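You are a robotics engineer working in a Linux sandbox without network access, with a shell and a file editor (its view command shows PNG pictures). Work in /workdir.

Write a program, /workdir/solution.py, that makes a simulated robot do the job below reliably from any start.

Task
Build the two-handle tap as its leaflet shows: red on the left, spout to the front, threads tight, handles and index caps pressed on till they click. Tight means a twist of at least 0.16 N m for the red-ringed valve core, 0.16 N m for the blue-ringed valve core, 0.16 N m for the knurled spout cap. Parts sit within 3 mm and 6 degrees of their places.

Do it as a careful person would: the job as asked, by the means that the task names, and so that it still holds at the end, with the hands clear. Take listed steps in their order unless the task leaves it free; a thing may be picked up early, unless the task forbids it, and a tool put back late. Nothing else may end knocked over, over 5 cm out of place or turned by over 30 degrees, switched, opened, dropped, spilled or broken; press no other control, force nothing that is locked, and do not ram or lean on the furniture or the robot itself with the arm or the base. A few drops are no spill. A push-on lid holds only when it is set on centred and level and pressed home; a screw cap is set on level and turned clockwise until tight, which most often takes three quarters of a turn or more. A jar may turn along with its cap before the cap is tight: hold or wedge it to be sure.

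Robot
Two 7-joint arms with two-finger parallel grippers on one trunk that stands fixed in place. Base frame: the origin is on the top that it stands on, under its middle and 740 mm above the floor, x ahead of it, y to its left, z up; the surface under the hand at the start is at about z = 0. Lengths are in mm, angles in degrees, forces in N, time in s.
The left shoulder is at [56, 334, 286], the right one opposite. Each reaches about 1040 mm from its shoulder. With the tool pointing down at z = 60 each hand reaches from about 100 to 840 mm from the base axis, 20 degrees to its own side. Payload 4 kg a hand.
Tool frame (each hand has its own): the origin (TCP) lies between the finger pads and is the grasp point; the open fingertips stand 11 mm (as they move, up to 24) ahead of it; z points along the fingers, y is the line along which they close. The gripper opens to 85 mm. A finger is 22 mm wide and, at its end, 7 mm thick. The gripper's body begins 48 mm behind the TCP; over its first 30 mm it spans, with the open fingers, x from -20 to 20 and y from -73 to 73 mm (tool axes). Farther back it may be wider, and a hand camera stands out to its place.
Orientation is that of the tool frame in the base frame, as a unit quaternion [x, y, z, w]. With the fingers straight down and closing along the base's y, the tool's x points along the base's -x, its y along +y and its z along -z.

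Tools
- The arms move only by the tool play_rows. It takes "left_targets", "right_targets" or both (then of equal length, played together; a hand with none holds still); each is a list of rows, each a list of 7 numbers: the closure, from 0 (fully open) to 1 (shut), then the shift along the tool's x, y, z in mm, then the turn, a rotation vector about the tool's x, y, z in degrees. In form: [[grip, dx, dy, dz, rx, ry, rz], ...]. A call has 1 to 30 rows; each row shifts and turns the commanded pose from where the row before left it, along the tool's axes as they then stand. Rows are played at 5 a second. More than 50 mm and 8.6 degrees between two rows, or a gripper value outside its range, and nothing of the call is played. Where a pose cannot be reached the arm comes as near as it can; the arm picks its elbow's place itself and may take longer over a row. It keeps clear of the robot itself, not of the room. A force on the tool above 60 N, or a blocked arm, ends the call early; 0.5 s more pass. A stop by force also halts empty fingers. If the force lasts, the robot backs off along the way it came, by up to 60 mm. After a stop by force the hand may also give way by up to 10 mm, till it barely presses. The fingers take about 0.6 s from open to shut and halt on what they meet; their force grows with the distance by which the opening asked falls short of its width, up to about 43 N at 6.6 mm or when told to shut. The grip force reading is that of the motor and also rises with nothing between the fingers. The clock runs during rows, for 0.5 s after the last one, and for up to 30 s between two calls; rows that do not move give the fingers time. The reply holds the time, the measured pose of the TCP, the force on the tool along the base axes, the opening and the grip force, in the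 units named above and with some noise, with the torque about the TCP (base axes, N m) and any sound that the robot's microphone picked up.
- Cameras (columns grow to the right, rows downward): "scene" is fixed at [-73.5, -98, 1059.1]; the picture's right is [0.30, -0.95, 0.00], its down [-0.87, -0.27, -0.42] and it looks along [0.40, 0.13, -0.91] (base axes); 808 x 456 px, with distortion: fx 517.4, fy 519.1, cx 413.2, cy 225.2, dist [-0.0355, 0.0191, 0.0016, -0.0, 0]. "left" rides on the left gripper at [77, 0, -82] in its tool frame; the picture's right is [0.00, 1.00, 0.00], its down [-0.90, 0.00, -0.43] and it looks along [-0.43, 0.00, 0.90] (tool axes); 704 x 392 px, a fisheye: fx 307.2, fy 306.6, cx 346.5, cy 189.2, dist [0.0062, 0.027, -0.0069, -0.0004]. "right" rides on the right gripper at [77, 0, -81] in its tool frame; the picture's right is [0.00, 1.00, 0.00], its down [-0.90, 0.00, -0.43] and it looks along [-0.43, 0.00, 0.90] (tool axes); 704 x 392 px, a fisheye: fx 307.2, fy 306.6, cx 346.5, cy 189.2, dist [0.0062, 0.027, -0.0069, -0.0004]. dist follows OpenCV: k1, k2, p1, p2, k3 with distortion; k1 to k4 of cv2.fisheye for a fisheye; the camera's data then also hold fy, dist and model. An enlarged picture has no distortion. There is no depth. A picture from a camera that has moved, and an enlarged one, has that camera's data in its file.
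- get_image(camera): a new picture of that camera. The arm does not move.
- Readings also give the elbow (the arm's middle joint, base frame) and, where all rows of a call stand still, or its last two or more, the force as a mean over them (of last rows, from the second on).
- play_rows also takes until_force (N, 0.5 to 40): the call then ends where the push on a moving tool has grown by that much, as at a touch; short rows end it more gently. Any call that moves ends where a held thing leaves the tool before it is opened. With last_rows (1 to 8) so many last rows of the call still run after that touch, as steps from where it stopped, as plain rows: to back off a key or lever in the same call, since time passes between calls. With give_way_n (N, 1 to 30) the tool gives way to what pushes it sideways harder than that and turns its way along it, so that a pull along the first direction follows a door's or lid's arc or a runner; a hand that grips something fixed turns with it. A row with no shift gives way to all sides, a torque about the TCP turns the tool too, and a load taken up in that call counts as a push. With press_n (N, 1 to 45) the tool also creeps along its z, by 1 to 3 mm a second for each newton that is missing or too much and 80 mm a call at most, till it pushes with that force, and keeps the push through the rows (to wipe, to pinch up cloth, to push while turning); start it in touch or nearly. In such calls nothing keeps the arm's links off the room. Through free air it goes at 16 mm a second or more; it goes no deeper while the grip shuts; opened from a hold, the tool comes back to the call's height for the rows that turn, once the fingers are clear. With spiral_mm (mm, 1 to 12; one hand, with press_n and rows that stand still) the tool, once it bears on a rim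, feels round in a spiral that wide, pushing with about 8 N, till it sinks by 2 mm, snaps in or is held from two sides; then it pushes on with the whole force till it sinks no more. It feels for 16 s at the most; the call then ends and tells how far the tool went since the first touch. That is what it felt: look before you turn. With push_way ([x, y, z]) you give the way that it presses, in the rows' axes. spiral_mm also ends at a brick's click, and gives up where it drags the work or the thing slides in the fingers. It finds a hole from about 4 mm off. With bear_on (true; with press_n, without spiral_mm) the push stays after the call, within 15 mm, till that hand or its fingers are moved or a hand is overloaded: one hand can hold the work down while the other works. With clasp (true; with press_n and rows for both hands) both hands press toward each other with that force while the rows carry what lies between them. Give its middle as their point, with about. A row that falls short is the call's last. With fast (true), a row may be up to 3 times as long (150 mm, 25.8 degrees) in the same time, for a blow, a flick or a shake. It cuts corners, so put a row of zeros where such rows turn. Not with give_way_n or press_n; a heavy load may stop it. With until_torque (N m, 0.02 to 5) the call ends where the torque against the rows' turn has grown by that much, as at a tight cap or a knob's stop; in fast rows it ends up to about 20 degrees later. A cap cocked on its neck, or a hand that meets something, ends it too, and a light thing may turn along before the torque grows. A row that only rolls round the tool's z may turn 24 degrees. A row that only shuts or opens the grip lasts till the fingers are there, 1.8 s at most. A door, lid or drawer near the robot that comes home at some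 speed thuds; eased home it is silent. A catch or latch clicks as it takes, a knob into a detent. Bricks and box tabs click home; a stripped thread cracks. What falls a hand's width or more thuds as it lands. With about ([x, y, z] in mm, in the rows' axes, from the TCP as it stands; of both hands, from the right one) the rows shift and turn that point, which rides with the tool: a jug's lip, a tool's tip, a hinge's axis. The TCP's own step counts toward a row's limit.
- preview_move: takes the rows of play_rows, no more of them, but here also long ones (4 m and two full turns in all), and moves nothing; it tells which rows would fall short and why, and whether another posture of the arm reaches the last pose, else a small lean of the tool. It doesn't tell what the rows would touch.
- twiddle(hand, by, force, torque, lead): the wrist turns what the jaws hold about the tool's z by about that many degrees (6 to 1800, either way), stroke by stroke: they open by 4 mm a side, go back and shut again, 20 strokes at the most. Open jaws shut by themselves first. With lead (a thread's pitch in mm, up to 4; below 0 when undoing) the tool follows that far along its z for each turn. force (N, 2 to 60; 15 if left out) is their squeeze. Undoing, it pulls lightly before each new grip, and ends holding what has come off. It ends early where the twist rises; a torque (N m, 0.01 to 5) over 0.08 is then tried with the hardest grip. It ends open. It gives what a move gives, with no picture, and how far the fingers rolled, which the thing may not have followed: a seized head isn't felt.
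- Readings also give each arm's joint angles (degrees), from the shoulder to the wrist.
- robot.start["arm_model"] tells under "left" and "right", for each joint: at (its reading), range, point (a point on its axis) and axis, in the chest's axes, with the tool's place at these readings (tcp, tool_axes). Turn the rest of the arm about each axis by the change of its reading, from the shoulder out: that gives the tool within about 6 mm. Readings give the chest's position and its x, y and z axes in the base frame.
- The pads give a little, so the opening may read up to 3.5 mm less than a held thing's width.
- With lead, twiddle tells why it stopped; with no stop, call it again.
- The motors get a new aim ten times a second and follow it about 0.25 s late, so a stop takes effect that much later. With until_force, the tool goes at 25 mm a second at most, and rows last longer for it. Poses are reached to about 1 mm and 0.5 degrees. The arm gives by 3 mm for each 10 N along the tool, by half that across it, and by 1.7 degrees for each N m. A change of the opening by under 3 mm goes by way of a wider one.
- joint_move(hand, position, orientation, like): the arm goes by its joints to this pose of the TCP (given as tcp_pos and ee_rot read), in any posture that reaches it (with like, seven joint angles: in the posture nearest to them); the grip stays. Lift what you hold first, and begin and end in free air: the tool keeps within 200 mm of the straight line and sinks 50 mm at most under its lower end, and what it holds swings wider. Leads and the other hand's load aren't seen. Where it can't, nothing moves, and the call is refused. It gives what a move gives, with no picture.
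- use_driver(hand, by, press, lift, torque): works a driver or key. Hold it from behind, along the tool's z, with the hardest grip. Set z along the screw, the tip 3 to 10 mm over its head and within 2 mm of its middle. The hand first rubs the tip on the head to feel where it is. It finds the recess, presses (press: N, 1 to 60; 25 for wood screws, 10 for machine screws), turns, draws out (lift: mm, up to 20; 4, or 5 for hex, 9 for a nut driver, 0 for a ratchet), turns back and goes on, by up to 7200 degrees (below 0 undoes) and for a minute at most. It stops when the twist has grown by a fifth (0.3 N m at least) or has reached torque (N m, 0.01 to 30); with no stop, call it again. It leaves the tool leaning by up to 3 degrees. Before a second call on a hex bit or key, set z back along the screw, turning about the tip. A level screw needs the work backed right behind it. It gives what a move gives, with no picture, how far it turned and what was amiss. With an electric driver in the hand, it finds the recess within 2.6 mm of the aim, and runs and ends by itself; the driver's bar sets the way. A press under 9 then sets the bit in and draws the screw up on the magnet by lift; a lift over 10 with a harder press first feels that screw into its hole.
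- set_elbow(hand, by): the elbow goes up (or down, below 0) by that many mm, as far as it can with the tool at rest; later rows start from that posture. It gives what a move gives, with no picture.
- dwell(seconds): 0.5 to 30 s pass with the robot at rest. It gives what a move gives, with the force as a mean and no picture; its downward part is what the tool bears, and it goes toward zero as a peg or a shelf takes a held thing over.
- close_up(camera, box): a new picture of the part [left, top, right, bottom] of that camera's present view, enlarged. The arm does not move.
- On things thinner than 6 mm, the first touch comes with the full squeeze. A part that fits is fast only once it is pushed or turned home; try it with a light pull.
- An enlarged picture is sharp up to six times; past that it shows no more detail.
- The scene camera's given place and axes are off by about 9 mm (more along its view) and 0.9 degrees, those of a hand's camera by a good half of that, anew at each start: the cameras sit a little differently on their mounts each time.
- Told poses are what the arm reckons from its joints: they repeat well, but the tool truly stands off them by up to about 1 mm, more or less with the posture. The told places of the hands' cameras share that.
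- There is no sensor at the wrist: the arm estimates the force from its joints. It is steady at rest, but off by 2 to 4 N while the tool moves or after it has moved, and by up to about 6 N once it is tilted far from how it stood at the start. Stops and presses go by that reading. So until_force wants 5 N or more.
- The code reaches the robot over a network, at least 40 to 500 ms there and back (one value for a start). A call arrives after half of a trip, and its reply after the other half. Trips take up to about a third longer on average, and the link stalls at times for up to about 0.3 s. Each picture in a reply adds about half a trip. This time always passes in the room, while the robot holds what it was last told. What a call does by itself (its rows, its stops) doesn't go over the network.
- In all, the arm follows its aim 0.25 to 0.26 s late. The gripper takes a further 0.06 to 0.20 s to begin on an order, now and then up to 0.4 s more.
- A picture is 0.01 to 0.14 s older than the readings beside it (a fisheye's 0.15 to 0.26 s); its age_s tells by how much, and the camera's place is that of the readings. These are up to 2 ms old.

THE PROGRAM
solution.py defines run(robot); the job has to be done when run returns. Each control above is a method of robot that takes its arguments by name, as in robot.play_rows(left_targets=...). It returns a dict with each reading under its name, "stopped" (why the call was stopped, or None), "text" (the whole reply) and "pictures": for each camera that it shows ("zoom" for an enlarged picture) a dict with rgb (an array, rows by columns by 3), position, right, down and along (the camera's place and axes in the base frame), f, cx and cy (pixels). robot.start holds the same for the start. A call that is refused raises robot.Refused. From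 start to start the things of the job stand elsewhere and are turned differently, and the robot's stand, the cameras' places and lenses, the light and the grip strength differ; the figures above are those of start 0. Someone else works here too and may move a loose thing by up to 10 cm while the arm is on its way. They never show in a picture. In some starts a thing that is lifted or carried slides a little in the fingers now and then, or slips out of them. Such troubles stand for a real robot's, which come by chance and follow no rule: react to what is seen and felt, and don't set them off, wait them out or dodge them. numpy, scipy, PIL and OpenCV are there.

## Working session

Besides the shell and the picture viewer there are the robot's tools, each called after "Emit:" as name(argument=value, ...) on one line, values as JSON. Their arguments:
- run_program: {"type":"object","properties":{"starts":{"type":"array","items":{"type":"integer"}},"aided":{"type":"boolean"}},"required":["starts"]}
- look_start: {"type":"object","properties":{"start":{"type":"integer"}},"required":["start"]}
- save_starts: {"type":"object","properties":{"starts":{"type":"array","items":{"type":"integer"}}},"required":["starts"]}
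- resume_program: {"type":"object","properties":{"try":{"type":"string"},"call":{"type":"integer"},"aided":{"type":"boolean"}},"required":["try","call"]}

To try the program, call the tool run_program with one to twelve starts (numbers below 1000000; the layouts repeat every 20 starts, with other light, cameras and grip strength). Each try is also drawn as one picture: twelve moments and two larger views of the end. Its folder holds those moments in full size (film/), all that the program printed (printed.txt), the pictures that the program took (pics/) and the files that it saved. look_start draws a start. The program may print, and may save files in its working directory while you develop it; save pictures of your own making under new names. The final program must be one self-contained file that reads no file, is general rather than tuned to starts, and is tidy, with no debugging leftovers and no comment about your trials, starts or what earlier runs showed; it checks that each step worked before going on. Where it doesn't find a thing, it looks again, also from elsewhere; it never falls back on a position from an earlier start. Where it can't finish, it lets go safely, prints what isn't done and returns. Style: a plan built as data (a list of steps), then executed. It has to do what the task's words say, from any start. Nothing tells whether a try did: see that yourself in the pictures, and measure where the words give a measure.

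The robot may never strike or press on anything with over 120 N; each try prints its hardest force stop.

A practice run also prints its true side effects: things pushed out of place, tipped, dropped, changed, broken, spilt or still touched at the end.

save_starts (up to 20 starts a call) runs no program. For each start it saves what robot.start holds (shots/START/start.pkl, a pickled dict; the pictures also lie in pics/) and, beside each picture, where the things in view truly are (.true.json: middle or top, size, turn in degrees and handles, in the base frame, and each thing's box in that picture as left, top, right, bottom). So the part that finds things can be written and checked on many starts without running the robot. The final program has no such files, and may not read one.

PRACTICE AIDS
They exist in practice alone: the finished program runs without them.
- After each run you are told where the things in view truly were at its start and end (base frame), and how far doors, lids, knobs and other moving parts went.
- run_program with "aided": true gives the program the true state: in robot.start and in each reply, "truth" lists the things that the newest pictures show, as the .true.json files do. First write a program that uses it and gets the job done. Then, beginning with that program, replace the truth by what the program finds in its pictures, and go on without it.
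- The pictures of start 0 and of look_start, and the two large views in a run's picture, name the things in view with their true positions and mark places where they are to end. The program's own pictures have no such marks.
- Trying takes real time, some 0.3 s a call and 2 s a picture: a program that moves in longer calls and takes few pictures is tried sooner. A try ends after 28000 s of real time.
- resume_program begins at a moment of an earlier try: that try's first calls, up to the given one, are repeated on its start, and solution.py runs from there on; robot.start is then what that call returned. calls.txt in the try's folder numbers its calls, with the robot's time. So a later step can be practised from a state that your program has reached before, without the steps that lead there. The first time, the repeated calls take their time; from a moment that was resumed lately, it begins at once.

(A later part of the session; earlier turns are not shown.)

```bash
cd /workdir; mkdir -p dev; python3 -c "
import json,cv2,numpy as np,pickle
ims=[]
for s in range(20):
    d=pickle.load(open(f'shots/{s}/start.pkl','rb'))
    im=d['pictures']['scene']['rgb']
    print(s,im.shape,d['pictures']['left']['rgb'].shape,d['pictures']['scene']['position'],d['pictures']['scene']['f'],d['pictures']['left']['f'],d['pictures']['left']['model'],d['left_tcp_pos'],d['right_tcp_pos'],d['chest position'])
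    ims.append(cv2.resize(im[...,::-1],(808,456)))
for k in range(0,20,4):
    cv2.imwrite(f'dev/scenes{k}.png',np.vstack([np.hstack(ims[k:k+2]),np.hstack(ims[k+2:k+4])]))
for s in range(20):
    print(s)
    seen={}
    for c in ['scene','left','right']:
        for t in json.load(open(f'shots/{s}/pics/000_{c}.true.json'))['things']:
            seen[(t['name'],tuple(t['centre']))]=t
    for k,t in sorted(seen.items()):
        print('   ',t['name'],t['centre'],t['size'],t['yaw'],t['tilt'],{a:b for a,b in t.items() if a not in ('name','centre','size','yaw','tilt','box','foot_top_z')})
"
cat > solution.py <<'EOF'
import numpy as np
def run(robot):
    r=robot.joint_move(hand='right',position=[300,-450,400],orientation=[0,1,0,0])
    print(r['text'])
    r=robot.joint_move(hand='left',position=[300,450,400],orientation=[0,1,0,0])
    r=robot.get_image(camera='scene')
    print(r['text'])
    for box in ([360,30,570,215],[366,50,470,130],[450,50,560,140],[366,110,470,190],[450,120,560,210],[366,190,500,280],[270,140,400,290],[480,190,620,345]):
        r=robot.close_up(camera='scene',box=box)
        print(r['text'],{k:(v.shape if k=='rgb' else v) for k,v in r['pictures']['zoom'].items()})
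EOF
```

```text
0 (456, 808, 3) (392, 704, 3) [ -73.5  -98.  1059.1] 517.4 307.2 fisheye [477.4, 331.1, 366.3] [372.5, -53.8, 299.4] [0.0, 0.0, 285.8]
1 (456, 808, 3) (392, 704, 3) [  89.9 -712.8  692.1] 525.9 307.2 fisheye [339.5, 162.2, 400.2] [359.6, -111.5, 383.9] [-0.2, 0.1, 285.9]
2 (456, 808, 3) (392, 704, 3) [  52.5 -241.9 1086. ] 496.0 307.2 fisheye [414.0, 201.1, 308.6] [407.1, -214.5, 390.3] [0.0, -0.1, 285.9]
3 (456, 808, 3) (392, 704, 3) [ -31.1  -60.1 1068.3] 528.7 307.2 fisheye [405.7, 215.1, 359.4] [426.8, -170.4, 314.2] [0.1, 0.1, 285.7]
4 (456, 808, 3) (392, 704, 3) [ -78.8   47.6 1158.7] 482.7 307.2 fisheye [394.7, 235.4, 329.6] [371.5, -54.2, 314.5] [-0.0, -0.1, 285.8]
5 (456, 808, 3) (392, 704, 3) [ -92.8  107.1 1141.5] 592.6 307.2 fisheye [308.1, 447.5, 404.9] [373.6, 47.2, 274.9] [-0.1, 0.1, 285.8]
6 (456, 808, 3) (392, 704, 3) [ -59.3  -38.4 1046.6] 486.6 307.2 fisheye [428.7, 166.3, 309.6] [425.0, -175.9, 348.1] [0.1, -0.0, 285.7]
7 (456, 808, 3) (392, 704, 3) [-115.  -180.3 1393.5] 592.6 307.2 fisheye [369.7, 69.4, 394.9] [452.2, -301.4, 307.7] [0.1, 0.1, 285.8]
8 (456, 808, 3) (392, 704, 3) [ -15.1   70.  1105.7] 592.6 307.2 fisheye [396.8, 230.4, 344.3] [436.7, -144.5, 301.4] [0.1, 0.0, 285.7]
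9 (456, 808, 3) (392, 704, 3) [  23.6  -47.8 1143.7] 449.6 307.2 fisheye [396.7, 232.5, 373.6] [432.1, -158.5, 347.2] [0.1, 0.1, 285.8]
10 (456, 808, 3) (392, 704, 3) [  16.5 -181.4 1095.9] 491.4 307.2 fisheye [366.8, 82.7, 330.2] [430.7, -331.2, 350.2] [-0.0, -0.1, 285.8]
11 (456, 808, 3) (392, 704, 3) [-112.   100.8 1086.6] 455.1 307.2 fisheye [387.8, 246.8, 304.3] [363.2, -96.0, 384.5] [0.0, 0.2, 285.8]
12 (456, 808, 3) (392, 704, 3) [ -71.4  119.  1201.3] 592.6 307.2 fisheye [477.5, 498.0, 348.8] [373.3, 52.5, 274.5] [-0.0, 0.1, 285.7]
13 (456, 808, 3) (392, 704, 3) [ -12.  -148.1 1092.2] 506.4 307.2 fisheye [368.2, 77.8, 388.6] [434.3, -326.8, 344.9] [0.0, -0.1, 285.7]
14 (456, 808, 3) (392, 704, 3) [   4.5  160.  1088.5] 517.5 307.2 fisheye [466.3, 278.0, 355.5] [374.1, -39.8, 352.3] [-0.1, -0.0, 285.8]
15 (456, 808, 3) (392, 704, 3) [-157.3  -28.1 1079.1] 577.6 307.2 fisheye [416.3, 197.7, 330.5] [430.9, -161.1, 357.3] [-0.1, 0.1, 285.7]
16 (456, 808, 3) (392, 704, 3) [ -11.8  -55.7 1082.3] 537.1 307.2 fisheye [398.8, 229.1, 323.9] [453.9, -72.6, 386.2] [-0.1, 0.1, 285.7]
17 (456, 808, 3) (392, 704, 3) [-338.6 -700.4 1097.8] 592.6 307.2 fisheye [399.5, 227.4, 345.7] [448.4, -103.9, 311.5] [-0.1, 0.1, 285.9]
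18 (456, 808, 3) (392, 704, 3) [ -66.3  -20.2 1140.8] 480.5 307.2 fisheye [325.5, 188.7, 377.7] [434.2, -150.2, 329.4] [-0.1, 0.0, 285.8]
19 (456, 808, 3) (392, 704, 3) [ -91.1 -233.3 1096.4] 418.5 307.2 fisheye [375.4, 264.8, 364.6] [355.1, -124.7, 394.5] [-0.1, 0.0, 285.6]
0
    blue index cap [246.0, -360.0, 8.0] [20.0, 20.0, 17.0] -115.0 0 {}
    blue-ringed cross handle [367.0, -263.0, 12.0] [58.0, 58.0, 24.0] -96.0 0 {}
    blue-ringed valve core [268.0, -101.0, 23.0] [30.0, 30.0, 45.0] -110.0 0 {}
    chrome shroud [295.0, 173.0, 22.0] [44.0, 44.0, 44.0] -102.0 0 {}
    chrome shroud [340.0, -359.0, 22.0] [44.0, 44.0, 44.0] -21.0 0 {}
    knurled spout cap [349.0, 245.0, 10.0] [33.0, 33.0, 20.0] -82.0 0 {}
    red index cap [179.0, 286.0, 8.0] [20.0, 20.0, 17.0] -51.0 0 {}
    red-ringed cross handle [477.0, 278.0, 12.0] [58.0, 58.0, 24.0] -92.0 0 {}
    red-ringed valve core [284.0, 275.0, 23.0] [30.0, 30.0, 45.0] -145.0 0 {}
    ring rest [445.0, 195.0, 4.0] [44.0, 58.0, 7.0] -85.0 0 {}
    slide ring [445.0, 195.0, 10.0] [34.0, 32.0, 5.0] -85.0 0 {}
    swivel spout [441.0, -204.0, 40.0] [34.0, 151.0, 79.0] 2.0 0 {}
    two-handle tap leaflet [598.0, 2.0, 133.0] [420.0, 193.0, 265.0] -89.0 0 {}
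    valve seat [195.0, 223.0, 7.0] [22.0, 21.0, 14.0] 28.0 0 {}
    valve seat [397.0, -365.0, 7.0] [22.0, 21.0, 14.0] 7.0 0 {}
1
    blue index cap [402.0, -303.0, 8.0] [20.0, 20.0, 17.0] -114.0 0 {}
    blue-ringed cross handle [320.0, -269.0, 12.0] [58.0, 58.0, 24.0] 89.0 0 {}
    blue-ringed valve core [116.0, -253.0, 23.0] [30.0, 30.0, 45.0] 6.0 0 {}
    chrome shroud [275.0, -169.0, 22.0] [44.0, 44.0, 44.0] 129.0 0 {}
    chrome shroud [374.0, 386.0, 22.0] [44.0, 44.0, 44.0] 176.0 0 {}
    knurled spout cap [452.0, 288.0, 10.0] [33.0, 33.0, 20.0] 7.0 0 {}
    red index cap [218.0, 331.0, 8.0] [20.0, 20.0, 17.0] -117.0 0 {}
    red-ringed cross handle [246.0, 241.0, 12.0] [58.0, 58.0, 24.0] -113.0 0 {}
    red-ringed valve core [302.0, 167.0, 23.0] [30.0, 30.0, 45.0] -63.0 0 {}
    ring rest [346.0, 231.0, 4.0] [44.0, 58.0, 7.0] -91.0 0 {}
    slide ring [346.0, 231.0, 10.0] [34.0, 32.0, 5.0] -91.0 0 {}
    swivel spout [469.0, -127.0, 40.0] [34.0, 151.0, 79.0] -9.0 0 {}
    two-handle tap leaflet [618.0, 41.0, 133.0] [420.0, 193.0, 265.0] -90.0 0 {}
    valve seat [220.0, -28.0, 7.0] [22.0, 21.0, 14.0] 11.0 0 {}
    valve seat [247.0, 22.0, 7.0] [22.0, 21.0, 14.0] -112.0 0 {}
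2
    blue index cap [198.0, -360.0, 8.0] [20.0, 20.0, 17.0] -75.0 0 {}
    blue-ringed cross handle [294.0, -364.0, 12.0] [58.0, 58.0, 24.0] 111.0 0 {}
    blue-ringed valve core [157.0, -30.0, 23.0] [30.0, 30.0, 45.0] -156.0 0 {}
    chrome shroud [92.0, 18.0, 22.0] [44.0, 44.0, 44.0] -95.0 0 {}
    chrome shroud [209.0, -205.0, 22.0] [44.0, 44.0, 44.0] 122.0 0 {}
    knurled spout cap [512.0, 171.0, 10.0] [33.0, 33.0, 20.0] -125.0 0 {}
    red index cap [224.0, 132.0, 8.0] [20.0, 20.0, 17.0] 144.0 0 {}
    red-ringed cross handle [410.0, 249.0, 12.0] [58.0, 58.0, 24.0] -8.0 0 {}
    red-ringed valve core [227.0, 15.0, 23.0] [30.0, 30.0, 45.0] 155.0 0 {}
    ring rest [424.0, 87.0, 4.0] [44.0, 58.0, 7.0] -88.0 0 {}
    slide ring [424.0, 87.0, 10.0] [34.0, 32.0, 5.0] -88.0 0 {}
    swivel spout [453.0, -385.0, 40.0] [34.0, 151.0, 79.0] 1.0 0 {}
    two-handle tap leaflet [625.0, -130.0, 133.0] [420.0, 193.0, 265.0] -92.0 0 {}
    valve seat [234.0, -92.0, 7.0] [22.0, 21.0, 14.0] 31.0 0 {}
    valve seat [331.0, 74.0, 7.0] [22.0, 21.0, 14.0] 149.0 0 {}
3
    blue index cap [287.0, -435.0, 8.0] [20.0, 20.0, 17.0] 79.0 0 {}
    blue-ringed cross handle [221.0, -303.0, 12.0] [58.0, 58.0, 24.0] 23.0 0 {}
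    blue-ringed valve core [474.0, -320.0, 23.0] [30.0, 30.0, 45.0] 56.0 0 {}
    chrome shroud [351.0, 34.0, 22.0] [44.0, 44.0, 44.0] 85.0 0 {}
    chrome shroud [361.0, 258.0, 22.0] [44.0, 44.0, 44.0] 109.0 0 {}
    knurled spout cap [444.0, 267.0, 10.0] [33.0, 33.0, 20.0] -133.0 0 {}
    red index cap [305.0, 336.0, 8.0] [20.0, 20.0, 17.0] 85.0 0 {}
    red-ringed cross handle [154.0, 221.0, 12.0] [58.0, 58.0, 24.0] -59.0 0 {}
    red-ringed valve core [161.0, 91.0, 23.0] [30.0, 30.0, 45.0] 6.0 0 {}
    ring rest [258.0, 213.0, 4.0] [44.0, 58.0, 7.0] -94.0 0 {}
    slide ring [258.0, 213.0, 10.0] [34.0, 32.0, 5.0] -94.0 0 {}
    swivel spout [364.0, -303.0, 40.0] [34.0, 151.0, 79.0] 11.0 0 {}
    two-handle tap leaflet [524.0, -50.0, 133.0] [420.0, 193.0, 265.0] -90.0 0 {}
    valve seat [129.0, -120.0, 7.0] [22.0, 21.0, 14.0] 147.0 0 {}
    valve seat [276.0, 136.0, 7.0] [22.0, 21.0, 14.0] 125.0 0 {}
4
    blue index cap [174.0, -409.0, 8.0] [20.0, 20.0, 17.0] -69.0 0 {}
    blue-ringed cross handle [307.0, -305.0, 12.0] [58.0, 58.0, 24.0] -34.0 0 {}
    blue-ringed valve core [73.0, -240.0, 23.0] [30.0, 30.0, 45.0] -58.0 0 {}
    chrome shroud [161.0, -98.0, 22.0] [44.0, 44.0, 44.0] -110.0 0 {}
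    chrome shroud [541.0, -313.0, 22.0] [44.0, 44.0, 44.0] 151.0 0 {}
    knurled spout cap [388.0, 270.0, 10.0] [33.0, 33.0, 20.0] 12.0 0 {}
    red index cap [317.0, 351.0, 8.0] [20.0, 20.0, 17.0] 90.0 0 {}
    red-ringed cross handle [321.0, 171.0, 12.0] [58.0, 58.0, 24.0] -91.0 0 {}
    red-ringed valve core [26.0, 222.0, 23.0] [30.0, 30.0, 45.0] 105.0 0 {}
    ring rest [398.0, 195.0, 4.0] [44.0, 58.0, 7.0] -99.0 0 {}
    slide ring [398.0, 195.0, 10.0] [34.0, 32.0, 5.0] -99.0 0 {}
    swivel spout [415.0, -302.0, 40.0] [34.0, 151.0, 79.0] 1.0 0 {}
    two-handle tap leaflet [565.0, -36.0, 133.0] [420.0, 193.0, 265.0] -89.0 0 {}
    valve seat [211.0, -187.0, 7.0] [22.0, 21.0, 14.0] -144.0 0 {}
    valve seat [220.0, 392.0, 7.0] [22.0, 21.0, 14.0] -70.0 0 {}
5
    blue index cap [173.0, -277.0, 8.0] [20.0, 20.0, 17.0] -57.0 0 {}
    blue-ringed cross handle [219.0, -188.0, 12.0] [58.0, 58.0, 24.0] 24.0 0 {}
    blue-ringed valve core [7.0, -200.0, 23.0] [30.0, 30.0, 45.0] -150.0 0 {}
    chrome shroud [173.0, 99.0, 22.0] [44.0, 44.0, 44.0] 107.0 0 {}
    chrome shroud [416.0, 183.0, 22.0] [44.0, 44.0, 44.0] 130.0 0 {}
    knurled spout cap [464.0, 419.0, 10.0] [33.0, 33.0, 20.0] 93.0 0 {}
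    red index cap [297.0, 398.0, 8.0] [20.0, 20.0, 17.0] 95.0 0 {}
    red-ringed cross handle [380.0, 402.0, 12.0] [58.0, 58.0, 24.0] -117.0 0 {}
    red-ringed valve core [318.0, 285.0, 23.0] [30.0, 30.0, 45.0] -11.0 0 {}
    ring rest [407.0, 296.0, 4.0] [44.0, 58.0, 7.0] -111.0 0 {}
    slide ring [407.0, 296.0, 10.0] [34.0, 32.0, 5.0] -111.0 0 {}
    swivel spout [393.0, -256.0, 40.0] [34.0, 151.0, 79.0] 3.0 0 {}
    two-handle tap leaflet [574.0, 50.0, 133.0] [420.0, 193.0, 265.0] -90.0 0 {}
    valve seat [294.0, -136.0, 7.0] [22.0, 21.0, 14.0] -137.0 0 {}
    valve seat [508.0, 336.0, 7.0] [22.0, 21.0, 14.0] 144.0 0 {}
6
    blue index cap [272.0, -340.0, 8.0] [20.0, 20.0, 17.0] -84.0 0 {}
    blue-ringed cross handle [353.0, -261.0, 12.0] [58.0, 58.0, 24.0] -90.0 0 {}
    blue-ringed valve core [265.0, -221.0, 23.0] [30.0, 30.0, 45.0] -60.0 0 {}
    chrome shroud [202.0, -284.0, 22.0] [44.0, 44.0, 44.0] 176.0 0 {}
    chrome shroud [207.0, -45.0, 22.0] [44.0, 44.0, 44.0] 27.0 0 {}
    knurled spout cap [568.0, 231.0, 10.0] [33.0, 33.0, 20.0] -146.0 0 {}
    red index cap [238.0, 202.0, 8.0] [20.0, 20.0, 17.0] -128.0 0 {}
    red-ringed cross handle [459.0, 261.0, 12.0] [58.0, 58.0, 24.0] -86.0 0 {}
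    red-ringed valve core [214.0, 88.0, 23.0] [30.0, 30.0, 45.0] 106.0 0 {}
    ring rest [421.0, 139.0, 4.0] [44.0, 58.0, 7.0] -56.0 0 {}
    slide ring [421.0, 139.0, 10.0] [34.0, 32.0, 5.0] -56.0 0 {}
    swivel spout [454.0, -207.0, 40.0] [34.0, 151.0, 79.0] -3.0 0 {}
    two-handle tap leaflet [615.0, -56.0, 133.0] [420.0, 193.0, 265.0] -94.0 0 {}
    valve seat [165.0, 252.0, 7.0] [22.0, 21.0, 14.0] -171.0 0 {}
    valve seat [448.0, -52.0, 7.0] [22.0, 21.0, 14.0] -49.0 0 {}
7
    blue index cap [327.0, -424.0, 8.0] [20.0, 20.0, 17.0] -111.0 0 {}
    blue-ringed cross handle [377.0, -317.0, 12.0] [58.0, 58.0, 24.0] -23.0 0 {}
    blue-ringed valve core [460.0, -235.0, 23.0] [30.0, 30.0, 45.0] -1.0 0 {}
    chrome shroud [459.0, -170.0, 22.0] [44.0, 44.0, 44.0] -170.0 0 {}
    chrome shroud [526.0, 242.0, 22.0] [44.0, 44.0, 44.0] -80.0 0 {}
    knurled spout cap [446.0, 190.0, 10.0] [33.0, 33.0, 20.0] -18.0 0 {}
    red index cap [350.0, 121.0, 8.0] [20.0, 20.0, 17.0] 60.0 0 {}
    red-ringed cross handle [280.0, 175.0, 12.0] [58.0, 58.0, 24.0] 101.0 0 {}
    red-ringed valve core [265.0, -139.0, 23.0] [30.0, 30.0, 45.0] -92.0 0 {}
    ring rest [444.0, 55.0, 4.0] [44.0, 58.0, 7.0] -110.0 0 {}
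    slide ring [444.0, 55.0, 10.0] [34.0, 32.0, 5.0] -110.0 0 {}
    swivel spout [501.0, -382.0, 40.0] [34.0, 151.0, 79.0] -18.0 0 {}
    two-handle tap leaflet [619.0, -41.0, 133.0] [420.0, 193.0, 265.0] -91.0 0 {}
    valve seat [190.0, -47.0, 7.0] [22.0, 21.0, 14.0] -119.0 0 {}
    valve seat [270.0, 110.0, 7.0] [22.0, 21.0, 14.0] -59.0 0 {}
8
    blue index cap [251.0, -334.0, 8.0] [20.0, 20.0, 17.0] -5.0 0 {}
    blue-ringed cross handle [350.0, -436.0, 12.0] [58.0, 58.0, 24.0] -67.0 0 {}
    blue-ringed valve core [308.0, -284.0, 23.0] [30.0, 30.0, 45.0] -110.0 0 {}
    chrome shroud [217.0, -111.0, 22.0] [44.0, 44.0, 44.0] -169.0 0 {}
    chrome shroud [454.0, 208.0, 22.0] [44.0, 44.0, 44.0] 93.0 0 {}
    knurled spout cap [353.0, 90.0, 10.0] [33.0, 33.0, 20.0] -79.0 0 {}
    red index cap [239.0, 198.0, 8.0] [20.0, 20.0, 17.0] -153.0 0 {}
    red-ringed cross handle [352.0, 236.0, 12.0] [58.0, 58.0, 24.0] -117.0 0 {}
    red-ringed valve core [361.0, 338.0, 23.0] [30.0, 30.0, 45.0] -24.0 0 {}
    ring rest [437.0, 126.0, 4.0] [44.0, 58.0, 7.0] -73.0 0 {}
    slide ring [437.0, 126.0, 10.0] [34.0, 32.0, 5.0] -73.0 0 {}
    swivel spout [455.0, -359.0, 40.0] [34.0, 151.0, 79.0] 0.0 0 {}
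    two-handle tap leaflet [602.0, -121.0, 133.0] [420.0, 193.0, 265.0] -94.0 0 {}
    valve seat [218.0, 115.0, 7.0] [22.0, 21.0, 14.0] 113.0 0 {}
    valve seat [521.0, -412.0, 7.0] [22.0, 21.0, 14.0] 34.0 0 {}
9
    blue index cap [351.0, -465.0, 8.0] [20.0, 20.0, 17.0] -87.0 0 {}
    blue-ringed cross handle [346.0, -387.0, 12.0] [58.0, 58.0, 24.0] -87.0 0 {}
    blue-ringed valve core [259.0, -63.0, 23.0] [30.0, 30.0, 45.0] -102.0 0 {}
    chrome shroud [171.0, -320.0, 22.0] [44.0, 44.0, 44.0] 136.0 0 {}
    chrome shroud [226.0, -164.0, 22.0] [44.0, 44.0, 44.0] -23.0 0 {}
    knurled spout cap [329.0, 278.0, 10.0] [33.0, 33.0, 20.0] -94.0 0 {}
    red index cap [265.0, 216.0, 8.0] [20.0, 20.0, 17.0] -149.0 0 {}
    red-ringed cross handle [429.0, 214.0, 12.0] [58.0, 58.0, 24.0] -89.0 0 {}
    red-ringed valve core [53.0, 200.0, 23.0] [30.0, 30.0, 45.0] -134.0 0 {}
    ring rest [429.0, 76.0, 4.0] [44.0, 58.0, 7.0] -83.0 0 {}
    slide ring [429.0, 76.0, 10.0] [34.0, 32.0, 5.0] -83.0 0 {}
    swivel spout [446.0, -387.0, 40.0] [34.0, 151.0, 79.0] 0.0 0 {}
    two-handle tap leaflet [596.0, -112.0, 133.0] [420.0, 193.0, 265.0] -90.0 0 {}
    valve seat [212.0, 51.0, 7.0] [22.0, 21.0, 14.0] -112.0 0 {}
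    valve seat [247.0, -229.0, 7.0] [22.0, 21.0, 14.0] -34.0 0 {}
10
    blue index cap [275.0, -488.0, 8.0] [20.0, 20.0, 17.0] -56.0 0 {}
    blue-ringed cross handle [345.0, -383.0, 12.0] [58.0, 58.0, 24.0] -67.0 0 {}
    blue-ringed valve core [274.0, -269.0, 23.0] [30.0, 30.0, 45.0] 16.0 0 {}
    chrome shroud [197.0, -183.0, 22.0] [44.0, 44.0, 44.0] 160.0 0 {}
    chrome shroud [203.0, -288.0, 22.0] [44.0, 44.0, 44.0] -57.0 0 {}
    knurled spout cap [481.0, 253.0, 10.0] [33.0, 33.0, 20.0] 78.0 0 {}
    red index cap [217.0, 239.0, 8.0] [20.0, 20.0, 17.0] 90.0 0 {}
    red-ringed cross handle [353.0, 247.0, 12.0] [58.0, 58.0, 24.0] -71.0 0 {}
    red-ringed valve core [285.0, 145.0, 23.0] [30.0, 30.0, 45.0] -172.0 0 {}
    ring rest [473.0, 67.0, 4.0] [44.0, 58.0, 7.0] -87.0 0 {}
    slide ring [473.0, 67.0, 10.0] [34.0, 32.0, 5.0] -87.0 0 {}
    swivel spout [450.0, -408.0, 40.0] [34.0, 151.0, 79.0] 21.0 0 {}
    two-handle tap leaflet [633.0, -13.0, 133.0] [420.0, 193.0, 265.0] -90.0 0 {}
    valve seat [249.0, -59.0, 7.0] [22.0, 21.0, 14.0] -119.0 0 {}
    valve seat [430.0, -249.0, 7.0] [22.0, 21.0, 14.0] -73.0 0 {}
11
    blue index cap [196.0, -458.0, 8.0] [20.0, 20.0, 17.0] -129.0 0 {}
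    blue-ringed cross handle [265.0, -317.0, 12.0] [58.0, 58.0, 24.0] -118.0 0 {}
    blue-ringed valve core [156.0, -217.0, 23.0] [30.0, 30.0, 45.0] -93.0 0 {}
    chrome shroud [242.0, -235.0, 22.0] [44.0, 44.0, 44.0] 9.0 0 {}
    chrome shroud [282.0, 217.0, 22.0] [44.0, 44.0, 44.0] -102.0 0 {}
    knurled spout cap [297.0, 150.0, 10.0] [33.0, 33.0, 20.0] -76.0 0 {}
    red index cap [166.0, 252.0, 8.0] [20.0, 20.0, 17.0] -110.0 0 {}
    red-ringed cross handle [185.0, 173.0, 12.0] [58.0, 58.0, 24.0] 0.0 0 {}
    red-ringed valve core [170.0, 390.0, 23.0] [30.0, 30.0, 45.0] 61.0 0 {}
    ring rest [402.0, 166.0, 4.0] [44.0, 58.0, 7.0] -86.0 0 {}
    slide ring [402.0, 166.0, 10.0] [34.0, 32.0, 5.0] -86.0 0 {}
    swivel spout [381.0, -296.0, 40.0] [34.0, 151.0, 79.0] -4.0 0 {}
    two-handle tap leaflet [554.0, -120.0, 133.0] [420.0, 193.0, 265.0] -90.0 0 {}
    valve seat [189.0, -400.0, 7.0] [22.0, 21.0, 14.0] 126.0 0 {}
    valve seat [283.0, 290.0, 7.0] [22.0, 21.0, 14.0] -165.0 0 {}
12
    blue index cap [135.0, -325.0, 8.0] [20.0, 20.0, 17.0] -51.0 0 {}
    blue-ringed cross handle [255.0, -215.0, 12.0] [58.0, 58.0, 24.0] 152.0 0 {}
    blue-ringed valve core [1.0, -214.0, 23.0] [30.0, 30.0, 45.0] 120.0 0 {}
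    chrome shroud [171.0, 133.0, 22.0] [44.0, 44.0, 44.0] -47.0 0 {}
    chrome shroud [173.0, 62.0, 22.0] [44.0, 44.0, 44.0] -84.0 0 {}
    knurled spout cap [424.0, 389.0, 10.0] [33.0, 33.0, 20.0] -105.0 0 {}
    red index cap [274.0, 379.0, 8.0] [20.0, 20.0, 17.0] 46.0 0 {}
    red-ringed cross handle [341.0, 400.0, 12.0] [58.0, 58.0, 24.0] -71.0 0 {}
    red-ringed valve core [231.0, 529.0, 23.0] [30.0, 30.0, 45.0] 38.0 0 {}
    ring rest [316.0, 238.0, 4.0] [44.0, 58.0, 7.0] -119.0 0 {}
    slide ring [316.0, 238.0, 10.0] [34.0, 32.0, 5.0] -119.0 0 {}
    swivel spout [405.0, -245.0, 40.0] [34.0, 151.0, 79.0] -1.0 0 {}
    two-handle tap leaflet [553.0, 87.0, 133.0] [420.0, 193.0, 265.0] -94.0 0 {}
    valve seat [252.0, -379.0, 7.0] [22.0, 21.0, 14.0] 9.0 0 {}
    valve seat [401.0, 328.0, 7.0] [22.0, 21.0, 14.0] 115.0 0 {}
13
    blue index cap [253.0, -510.0, 8.0] [20.0, 20.0, 17.0] 104.0 0 {}
    blue-ringed cross handle [347.0, -468.0, 12.0] [58.0, 58.0, 24.0] -21.0 0 {}
    blue-ringed valve core [398.0, -269.0, 23.0] [30.0, 30.0, 45.0] 34.0 0 {}
    chrome shroud [162.0, -206.0, 22.0] [44.0, 44.0, 44.0] -158.0 0 {}
    chrome shroud [427.0, 270.0, 22.0] [44.0, 44.0, 44.0] -68.0 0 {}
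    knurled spout cap [518.0, 190.0, 10.0] [33.0, 33.0, 20.0] -19.0 0 {}
    red index cap [175.0, 241.0, 8.0] [20.0, 20.0, 17.0] 39.0 0 {}
    red-ringed cross handle [301.0, 156.0, 12.0] [58.0, 58.0, 24.0] -108.0 0 {}
    red-ringed valve core [203.0, -36.0, 23.0] [30.0, 30.0, 45.0] -32.0 0 {}
    ring rest [403.0, 172.0, 4.0] [44.0, 58.0, 7.0] -82.0 0 {}
    slide ring [403.0, 172.0, 10.0] [34.0, 32.0, 5.0] -82.0 0 {}
    swivel spout [467.0, -400.0, 40.0] [34.0, 151.0, 79.0] -14.0 0 {}
    two-handle tap leaflet [625.0, -115.0, 133.0] [420.0, 193.0, 265.0] -92.0 0 {}
    valve seat [239.0, -448.0, 7.0] [22.0, 21.0, 14.0] -18.0 0 {}
    valve seat [249.0, -110.0, 7.0] [22.0, 21.0, 14.0] 117.0 0 {}
14
    blue index cap [310.0, -289.0, 8.0] [20.0, 20.0, 17.0] -79.0 0 {}
    blue-ringed cross handle [341.0, -222.0, 12.0] [58.0, 58.0, 24.0] -119.0 0 {}
    blue-ringed valve core [448.0, -137.0, 23.0] [30.0, 30.0, 45.0] 117.0 0 {}
    chrome shroud [225.0, -39.0, 22.0] [44.0, 44.0, 44.0] 167.0 0 {}
    chrome shroud [269.0, 131.0, 22.0] [44.0, 44.0, 44.0] -10.0 0 {}
    knurled spout cap [576.0, 321.0, 10.0] [33.0, 33.0, 20.0] -78.0 0 {}
    red index cap [159.0, 344.0, 8.0] [20.0, 20.0, 17.0] -152.0 0 {}
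    red-ringed cross handle [377.0, 349.0, 12.0] [58.0, 58.0, 24.0] -59.0 0 {}
    red-ringed valve core [448.0, 14.0, 23.0] [30.0, 30.0, 45.0] -111.0 0 {}
    ring rest [422.0, 220.0, 4.0] [44.0, 58.0, 7.0] -87.0 0 {}
    slide ring [422.0, 220.0, 10.0] [34.0, 32.0, 5.0] -87.0 0 {}
    swivel spout [512.0, -265.0, 40.0] [34.0, 151.0, 79.0] -154.0 0 {}
    two-handle tap leaflet [616.0, 57.0, 133.0] [420.0, 193.0, 265.0] -90.0 0 {}
    valve seat [371.0, -134.0, 7.0] [22.0, 21.0, 14.0] 144.0 0 {}
    valve seat [538.0, 410.0, 7.0] [22.0, 21.0, 14.0] -131.0 0 {}
15
    blue index cap [175.0, -265.0, 8.0] [20.0, 20.0, 17.0] 78.0 0 {}
    blue-ringed cross handle [320.0, -293.0, 12.0] [58.0, 58.0, 24.0] 7.0 0 {}
    blue-ringed valve core [505.0, -317.0, 23.0] [30.0, 30.0, 45.0] -8.0 0 {}
    chrome shroud [194.0, 67.0, 22.0] [44.0, 44.0, 44.0] -123.0 0 {}
    chrome shroud [226.0, -327.0, 22.0] [44.0, 44.0, 44.0] 36.0 0 {}
    knurled spout cap [371.0, 232.0, 10.0] [33.0, 33.0, 20.0] 54.0 0 {}
    red index cap [305.0, 224.0, 8.0] [20.0, 20.0, 17.0] 171.0 0 {}
    red-ringed cross handle [393.0, 340.0, 12.0] [58.0, 58.0, 24.0] -155.0 0 {}
    red-ringed valve core [236.0, 381.0, 23.0] [30.0, 30.0, 45.0] -104.0 0 {}
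    ring rest [444.0, 247.0, 4.0] [44.0, 58.0, 7.0] -67.0 0 {}
    slide ring [444.0, 247.0, 10.0] [34.0, 32.0, 5.0] -67.0 0 {}
    swivel spout [437.0, -189.0, 40.0] [34.0, 151.0, 79.0] -5.0 0 {}
    two-handle tap leaflet [603.0, 15.0, 133.0] [420.0, 193.0, 265.0] -88.0 0 {}
    valve seat [137.0, 157.0, 7.0] [22.0, 21.0, 14.0] 25.0 0 {}
    valve seat [235.0, -143.0, 7.0] [22.0, 21.0, 14.0] -18.0 0 {}
16
    blue index cap [386.0, -313.0, 8.0] [20.0, 20.0, 17.0] -17.0 0 {}
    blue-ringed cross handle [292.0, -179.0, 12.0] [58.0, 58.0, 24.0] -38.0 0 {}
    blue-ringed valve core [335.0, -398.0, 23.0] [30.0, 30.0, 45.0] -15.0 0 {}
    chrome shroud [144.0, 54.0, 22.0] [44.0, 44.0, 44.0] 75.0 0 {}
    chrome shroud [219.0, -56.0, 22.0] [44.0, 44.0, 44.0] 155.0 0 {}
    knurled spout cap [423.0, 295.0, 10.0] [33.0, 33.0, 20.0] -43.0 0 {}
    red index cap [256.0, 306.0, 8.0] [20.0, 20.0, 17.0] -90.0 0 {}
    red-ringed cross handle [288.0, 223.0, 12.0] [58.0, 58.0, 24.0] -64.0 0 {}
    red-ringed valve core [191.0, 305.0, 23.0] [30.0, 30.0, 45.0] -116.0 0 {}
    ring rest [437.0, 212.0, 4.0] [44.0, 58.0, 7.0] -92.0 0 {}
    slide ring [437.0, 212.0, 10.0] [34.0, 32.0, 5.0] -92.0 0 {}
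    swivel spout [434.0, -189.0, 40.0] [34.0, 151.0, 79.0] -5.0 0 {}
    two-handle tap leaflet [596.0, -18.0, 133.0] [420.0, 193.0, 265.0] -91.0 0 {}
    valve seat [201.0, -298.0, 7.0] [22.0, 21.0, 14.0] -50.0 0 {}
    valve seat [239.0, 106.0, 7.0] [22.0, 21.0, 14.0] 38.0 0 {}
17
    blue index cap [281.0, -379.0, 8.0] [20.0, 20.0, 17.0] -97.0 0 {}
    blue-ringed cross handle [349.0, -300.0, 12.0] [58.0, 58.0, 24.0] -16.0 0 {}
    blue-ringed valve core [228.0, -84.0, 23.0] [30.0, 30.0, 45.0] -98.0 0 {}
    chrome shroud [263.0, -210.0, 22.0] [44.0, 44.0, 44.0] 170.0 0 {}
    chrome shroud [455.0, -2.0, 22.0] [44.0, 44.0, 44.0] 65.0 0 {}
    knurled spout cap [461.0, 219.0, 10.0] [33.0, 33.0, 20.0] -177.0 0 {}
    red index cap [327.0, 290.0, 8.0] [20.0, 20.0, 17.0] 160.0 0 {}
    red-ringed cross handle [340.0, 212.0, 12.0] [58.0, 58.0, 24.0] -72.0 0 {}
    red-ringed valve core [575.0, 263.0, 23.0] [30.0, 30.0, 45.0] 87.0 0 {}
    ring rest [427.0, 139.0, 4.0] [44.0, 58.0, 7.0] -69.0 0 {}
    slide ring [427.0, 139.0, 10.0] [34.0, 32.0, 5.0] -69.0 0 {}
    swivel spout [474.0, -355.0, 40.0] [34.0, 151.0, 79.0] -4.0 0 {}
    two-handle tap leaflet [615.0, -79.0, 133.0] [420.0, 193.0, 265.0] -91.0 0 {}
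    valve seat [242.0, -338.0, 7.0] [22.0, 21.0, 14.0] 174.0 0 {}
    valve seat [247.0, 86.0, 7.0] [22.0, 21.0, 14.0] -80.0 0 {}
18
    blue index cap [257.0, -484.0, 8.0] [20.0, 20.0, 17.0] -85.0 0 {}
    blue-ringed cross handle [233.0, -398.0, 12.0] [58.0, 58.0, 24.0] 14.0 0 {}
    blue-ringed valve core [348.0, -248.0, 23.0] [30.0, 30.0, 45.0] 24.0 0 {}
    chrome shroud [63.0, -137.0, 22.0] [44.0, 44.0, 44.0] -84.0 0 {}
    chrome shroud [154.0, -2.0, 22.0] [44.0, 44.0, 44.0] -156.0 0 {}
    knurled spout cap [244.0, 80.0, 10.0] [33.0, 33.0, 20.0] -75.0 0 {}
    red index cap [128.0, 255.0, 8.0] [20.0, 20.0, 17.0] 100.0 0 {}
    red-ringed cross handle [266.0, 188.0, 12.0] [58.0, 58.0, 24.0] -91.0 0 {}
    red-ringed valve core [498.0, 263.0, 23.0] [30.0, 30.0, 45.0] -26.0 0 {}
    ring rest [360.0, 95.0, 4.0] [44.0, 58.0, 7.0] -84.0 0 {}
    slide ring [360.0, 95.0, 10.0] [34.0, 32.0, 5.0] -84.0 0 {}
    swivel spout [355.0, -359.0, 40.0] [34.0, 151.0, 79.0] 0.0 0 {}
    two-handle tap leaflet [511.0, -166.0, 133.0] [420.0, 193.0, 265.0] -85.0 0 {}
    valve seat [190.0, -274.0, 7.0] [22.0, 21.0, 14.0] 133.0 0 {}
    valve seat [400.0, 259.0, 7.0] [22.0, 21.0, 14.0] -36.0 0 {}
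19
    blue index cap [267.0, -384.0, 8.0] [20.0, 20.0, 17.0] 33.0 0 {}
    blue-ringed cross handle [157.0, -199.0, 12.0] [58.0, 58.0, 24.0] 76.0 0 {}
    blue-ringed valve core [189.0, 18.0, 23.0] [30.0, 30.0, 45.0] 65.0 0 {}
    chrome shroud [5.0, -116.0, 22.0] [44.0, 44.0, 44.0] -12.0 0 {}
    chrome shroud [169.0, 465.0, 22.0] [44.0, 44.0, 44.0] 155.0 0 {}
    knurled spout cap [451.0, 249.0, 10.0] [33.0, 33.0, 20.0] 72.0 0 {}
    red index cap [208.0, 302.0, 8.0] [20.0, 20.0, 17.0] 54.0 0 {}
    red-ringed cross handle [281.0, 378.0, 12.0] [58.0, 58.0, 24.0] -79.0 0 {}
    red-ringed valve core [345.0, -15.0, 23.0] [30.0, 30.0, 45.0] 52.0 0 {}
    ring rest [308.0, 263.0, 4.0] [44.0, 58.0, 7.0] -99.0 0 {}
    slide ring [308.0, 263.0, 10.0] [34.0, 32.0, 5.0] -99.0 0 {}
    swivel spout [355.0, -259.0, 40.0] [34.0, 151.0, 79.0] 0.0 0 {}
    two-handle tap leaflet [502.0, -17.0, 133.0] [420.0, 193.0, 265.0] -87.0 0 {}
    valve seat [58.0, 62.0, 7.0] [22.0, 21.0, 14.0] 18.0 0 {}
    valve seat [300.0, -188.0, 7.0] [22.0, 21.0, 14.0] 147.0 0 {}
```

Emit:
run_program(starts=[0])

```text
start 0: the program ran to its end; ended at 11 s after 11 calls; force stops 0; side effects: none; picture: runs/002_start0/film.png
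truly, at the start (base frame, mm): valve seat middle [195.0, 223.0, 7.0], turned 28.0 degrees; chrome shroud middle [295.0, 173.0, 22.0], turned -102.0 degrees; valve seat middle [397.0, -365.0, 7.0], turned 7.0 degrees; chrome shroud middle [340.0, -359.0, 22.0], turned -21.0 degrees; slide ring middle [445.0, 195.0, 10.0], turned -85.0 degrees; swivel spout middle [441.0, -204.0, 40.0], turned 2.0 degrees; red-ringed valve core middle [284.0, 275.0, 23.0], turned -145.0 degrees; red-ringed cross handle middle [477.0, 278.0, 12.0], turned -92.0 degrees; red index cap middle [179.0, 286.0, 8.0], turned -51.0 degrees; blue-ringed valve core middle [268.0, -101.0, 23.0], turned -110.0 degrees; blue-ringed cross handle middle [367.0, -263.0, 12.0], turned -96.0 degrees; blue index cap middle [246.0, -360.0, 8.0], turned -115.0 degrees; knurled spout cap middle [349.0, 245.0, 10.0], turned -82.0 degrees; two-handle tap leaflet middle [598.0, 2.0, 133.0], turned -89.0 degrees; ring rest middle [445.0, 195.0, 4.0], turned -85.0 degrees
truly, at the end (base frame, mm): valve seat middle [195.0, 223.0, 7.0], turned 28.0 degrees; chrome shroud middle [295.0, 173.0, 22.0], turned -102.0 degrees; valve seat middle [397.0, -365.0, 7.0], turned 7.0 degrees; chrome shroud middle [340.0, -359.0, 22.0], turned -21.0 degrees; slide ring middle [445.0, 195.0, 10.0], turned -85.0 degrees; swivel spout middle [441.0, -204.0, 40.0], turned 2.0 degrees; red-ringed valve core middle [284.0, 275.0, 23.0], turned -145.0 degrees; red-ringed cross handle middle [477.0, 278.0, 12.0], turned -92.0 degrees; red index cap middle [179.0, 286.0, 8.0], turned -51.0 degrees; blue-ringed valve core middle [268.0, -101.0, 23.0], turned -110.0 degrees; blue-ringed cross handle middle [367.0, -263.0, 12.0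], turned -96.0 degrees; blue index cap middle [246.0, -360.0, 8.0], turned -115.0 degrees; knurled spout cap middle [349.0, 245.0, 10.0], turned -82.0 degrees; ring rest middle [445.0, 195.0, 4.0], turned -85.0 degrees
 285.8]
chest axes: [[1.0, 0.0, 0.0], [0.0, 1.0, 0.0], [0.0, 0.0, 1.0]]
taken
2.44 times; it has an f, cx and cy of its own {'position': array([ -73.5,  -98. , 1059.1]), 'right': array([ 0.3025, -0.9532,  0.    ]), 'down': array([-0.8659, -0.2748, -0.4181]), 'along': array([ 0.3985,  0.1265, -0.9084]), 'f': 1265.0, 'cx': 276.0, 'cy': 480.1, 'age_s': 0.028, 'rgb': (455, 808, 3)}
5.65 times; it has an f, cx and cy of its own {'position': array([ -73.5,  -98. , 1059.1]), 'right': array([ 0.3025, -0.9532,  0.    ]), 'down': array([-0.8659, -0.2748, -0.4181]), 'along': array([ 0.3985,  0.1265, -0.9084]), 'f': 2921.9, 'cx': 376.8, 'cy': 992.1, 'age_s': 0.045, 'rgb': (455, 808, 3)}
5.00 times; it has an f, cx and cy of its own {'position': array([ -73.5,  -98. , 1059.1]), 'right': array([ 0.3025, -0.9532,  0.    ]), 'down': array([-0.8659, -0.2748, -0.4181]), 'along': array([ 0.3985,  0.1265, -0.9084]), 'f': 2586.9, 'cx': -57.9, 'cy': 880.4, 'age_s': 0.029, 'rgb': (455, 808, 3)}
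5.68 times; it has an f, cx and cy of its own {'position': array([ -73.5,  -98. , 1059.1]), 'right': array([ 0.3025, -0.9532,  0.    ]), 'down': array([-0.8659, -0.2748, -0.4181]), 'along': array([ 0.3985,  0.1265, -0.9084]), 'f': 2940.2, 'cx': 376.3, 'cy': 654.6, 'age_s': 0.036, 'rgb': (455, 808, 3)}
5.04 times; it has an f, cx and cy of its own {'position': array([ -73.5,  -98. , 1059.1]), 'right': array([ 0.3025, -0.9532,  0.    ]), 'down': array([-0.8659, -0.2748, -0.4181]), 'along': array([ 0.3985,  0.1265, -0.9084]), 'f': 2608.4, 'cx': -60.7, 'cy': 531.4, 'age_s': 0.044, 'rgb': (455, 808, 3)}
5.07 times; it has an f, cx and cy of its own {'position': array([ -73.5,  -98. , 1059.1]), 'right': array([ 0.3025, -0.9532,  0.    ]), 'down': array([-0.8659, -0.2748, -0.4181]), 'along': array([ 0.3985,  0.1265, -0.9084]), 'f': 2623.0, 'cx': 303.3, 'cy': 178.2, 'age_s': 0.028, 'rgb': (455, 808, 3)}
3.03 times; it has an f, cx and cy of its own {'position': array([ -73.5,  -98. , 1059.1]), 'right': array([ 0.3025, -0.9532,  0.    ]), 'down': array([-0.8659, -0.2748, -0.4181]), 'along': array([ 0.3985,  0.1265, -0.9084]), 'f': 1570.0, 'cx': 642.1, 'cy': 259.0, 'age_s': 0.045, 'rgb': (455, 808, 3)}
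2.93 times; it has an f, cx and cy of its own {'position': array([ -73.5,  -98. , 1059.1]), 'right': array([ 0.3025, -0.9532,  0.    ]), 'down': array([-0.8659, -0.2748, -0.4181]), 'along': array([ 0.3985,  0.1265, -0.9084]), 'f': 1516.0, 'cx': 1.3, 'cy': 103.7, 'age_s': 0.029, 'rgb': (455, 808, 3)}
```

```bash
cd /workdir; ls -R runs/002_start0; cat runs/002_start0/calls.txt; head -40 runs/002_start0/printed.txt
```

```text
runs/002_start0:
calls.txt
film
film.png
pics
printed.txt
solution.py

runs/002_start0/film:
00_0s.png
01_0s.png
02_6s.png
03_6s.png
04_6s.png
05_6s.png
06_6s.png
07_6s.png
08_6s.png
09_6s.png
10_11s.png
11_11s.png

runs/002_start0/pics:
000_left.json
000_left.png
000_right.json
000_right.png
000_scene.json
000_scene.png
004_scene.json
004_scene.png
005_zoom.json
005_zoom.png
006_zoom.json
006_zoom.png
007_zoom.json
007_zoom.png
008_zoom.json
008_zoom.png
009_zoom.json
009_zoom.png
010_zoom.json
010_zoom.png
011_zoom.json
011_zoom.png
012_zoom.json
012_zoom.png
1 3.7 s joint_move
2 5.5 s joint_move
3 5.9 s get_image
4 6.4 s close_up
5 7.0 s close_up
6 7.5 s close_up
7 8.1 s close_up
8 8.6 s close_up
9 9.2 s close_up
10 9.7 s close_up
11 10.3 s close_up
t: 3.7
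left_tcp_pos: [477.4, 331.0, 366.4]
left_ee_rot: [-0.001, 1.0, 0.0, 0.0]
left_contact_force: [0.1, -0.9, -0.6]
left_wrist_torque: [0.16, 0.01, -0.07]
left_opening: 85.1
left_finger_force: 0.1
left_joint angles: [-42.2, 27.2, -69.2, 77.5, 25.3, 91.9, 156.2]
left_elbow: [192.0, 463.0, 663.2]
right_tcp_pos: [300.2, -450.0, 399.8]
right_ee_rot: [-0.002, 1.0, 0.001, -0.001]
right_contact_force: [-0.2, 2.9, -0.1]
right_wrist_torque: [-0.36, 0.36, -0.01]
right_opening: 85.1
right_finger_force: 0.0
right_joint angles: [79.5, -36.5, 54.5, 96.5, 30.0, 104.6, 157.3]
right_elbow: [23.0, -574.0, 626.9]
chest position: [0.0, 0.0, 285.8]
chest axes: [[1.0, 0.0, 0.0], [0.0, 1.0, 0.0], [0.0, 0.0, 1.0]]
taken
2.44 times; it has an f, cx and cy of its own {'position': array([ -73.5,  -98. , 1059.1]), 'right': array([ 0.3025, -0.9532,  0.    ]), 'down': array([-0.8659, -0.2748, -0.4181]), 'along': array([ 0.3985,  0.1265, -0.9084]), 'f': 1265.0, 'cx': 276.0, 'cy': 480.1, 'age_s': 0.028, 'rgb': (455, 808, 3)}
5.65 times; it has an f, cx and cy of its own {'position': array([ -73.5,  -98. , 1059.1]), 'right': array([ 0.3025, -0.9532,  0.    ]), 'down': array([-0.8659, -0.2748, -0.4181]), 'along': array([ 0.3985,  0.1265, -0.9084]), 'f': 2921.9, 'cx': 376.8, 'cy': 992.1, 'age_s': 0.045, 'rgb': (455, 808, 3)}
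5.00 times; it has an f, cx and cy of its own {'position': array([ -73.5,  -98. , 1059.1]), 'right': array([ 0.3025, -0.9532,  0.    ]), 'down': array([-0.8659, -0.2748, -0.4181]), 'along': array([ 0.3985,  0.1265, -0.9084]), 'f': 2586.9, 'cx': -57.9, 'cy': 880.4, 'age_s': 0.029, 'rgb': (455, 808, 3)}
5.68 times; it has an f, cx and cy of its own {'position': array([ -73.5,  -98. , 1059.1]), 'right': array([ 0.3025, -0.9532,  0.    ]), 'down': array([-0.8659, -0.2748, -0.4181]), 'along': array([ 0.3985,  0.1265, -0.9084]), 'f': 2940.2, 'cx': 376.3, 'cy': 654.6, 'age_s': 0.036, 'rgb': (455, 808, 3)}
5.04 times; it has an f, cx and cy of its own {'position': array([ -73.5,  -98. , 1059.1]), 'right': array([ 0.3025, -0.9532,  0.    ]), 'down': array([-0.8659, -0.2748, -0.4181]), 'along': array([ 0.3985,  0.1265, -0.9084]), 'f': 2608.4, 'cx': -60.7, 'cy': 531.4, 'age_s': 0.044, 'rgb': (455, 808, 3)}
5.07 times; it has an f, cx and cy of its own {'position': array([ -73.5,  -98. , 1059.1]), 'right': array([ 0.3025, -0.9532,  0.    ]), 'down': array([-0.8659, -0.2748, -0.4181]), 'along': array([ 0.3985,  0.1265, -0.9084]), 'f': 2623.0, 'cx': 303.3, 'cy': 178.2, 'age_s': 0.028, 'rgb': (455, 808, 3)}
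3.03 times; it has an f, cx and cy of its own {'position': array([ -73.5,  -98. , 1059.1]), 'right': array([ 0.3025, -0.9532,  0.    ]), 'down': array([-0.8659, -0.2748, -0.4181]), 'along': array([ 0.3985,  0.1265, -0.9084]), 'f': 1570.0, 'cx': 642.1, 'cy': 259.0, 'age_s': 0.045, 'rgb': (455, 808, 3)}
2.93 times; it has an f, cx and cy of its own {'position': array([ -73.5,  -98. , 1059.1]), 'right': array([ 0.3025, -0.9532,  0.    ]), 'down': array([-0.8659, -0.2748, -0.4181]), 'along': array([ 0.3985,  0.1265, -0.9084]), 'f': 1516.0, 'cx': 1.3, 'cy': 103.7, 'age_s': 0.029, 'rgb': (455, 808, 3)}
```

View /workdir/runs/002_start0/film.png

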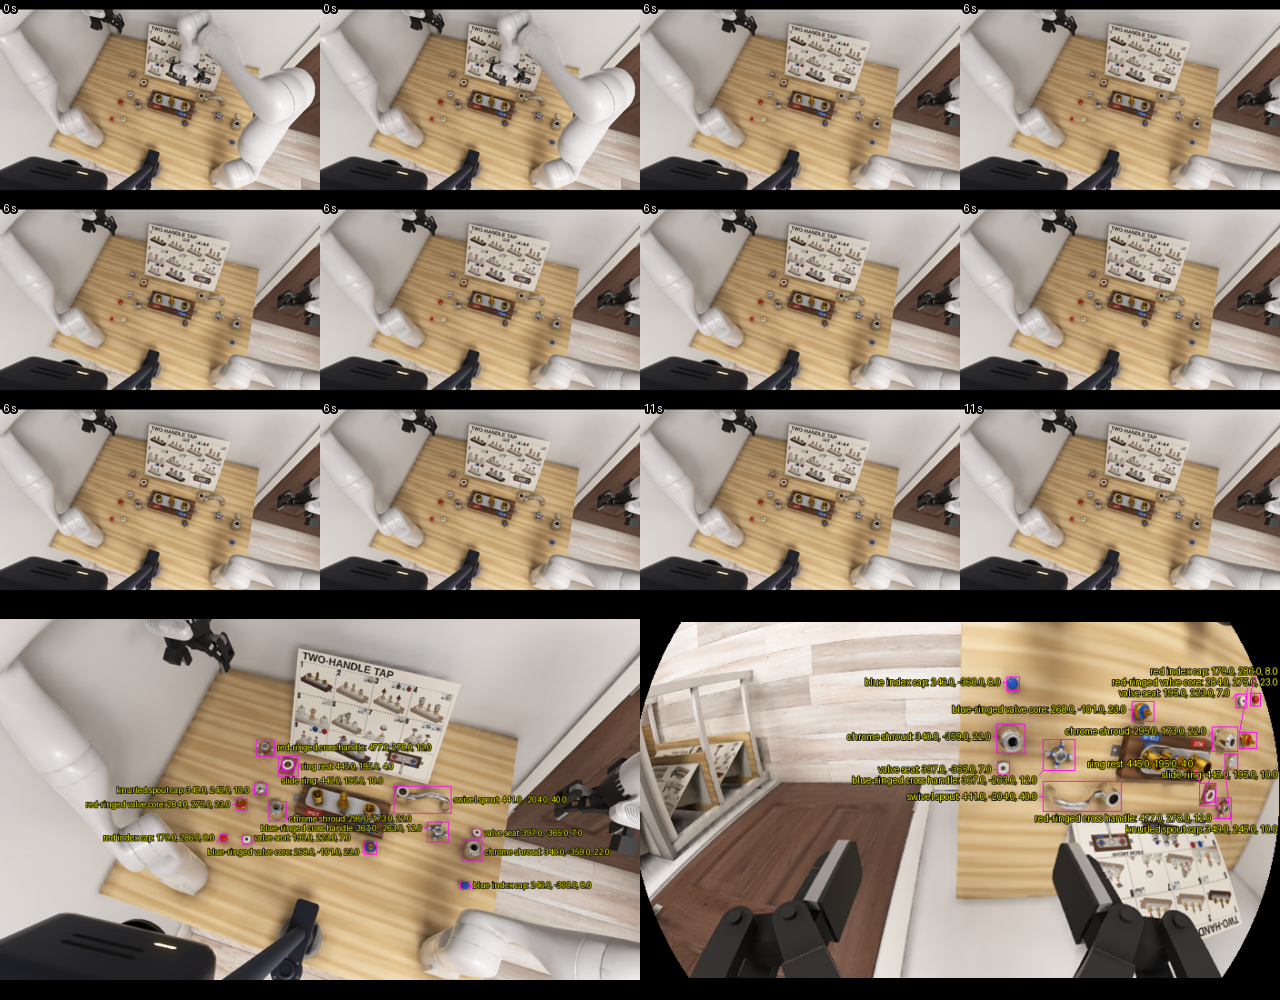

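```bash
cd /workdir; cat > dev/mont.py <<'EOF'
import sys,cv2,numpy as np
def mont(files,out,cols=2,w=None,label=True):
    ims=[cv2.imread(f) if isinstance(f,str) else f for f in files]
    W=w or ims[0].shape[1]; H=int(round(ims[0].shape[0]*W/ims[0].shape[1]))
    o=[]
    for f,i in zip(files,ims):
        i=cv2.resize(i,(W,H),interpolation=cv2.INTER_AREA if W<i.shape[1] else cv2.INTER_CUBIC)
        if label and isinstance(f,str): cv2.putText(i,f.split('/')[-1][:-4],(3,14),0,0.5,(0,255,255),1)
        o.append(i)
    while len(o)%cols: o.append(np.zeros_like(o[0]))
    cv2.imwrite(out,np.vstack([np.hstack(o[k:k+cols]) for k in range(0,len(o),cols)]))
if __name__=='__main__':
    mont(sys.argv[4:],sys.argv[1],int(sys.argv[2]),int(sys.argv[3]) or None)
EOF
P=runs/002_start0/pics; python3 dev/mont.py dev/a.png 2 0 $P/00[6-9]_zoom.png;  python3 dev/mont.py dev/b.png 2 0 $P/005_zoom.png $P/01[0-2]_zoom.png
```

```text
(no output)
```

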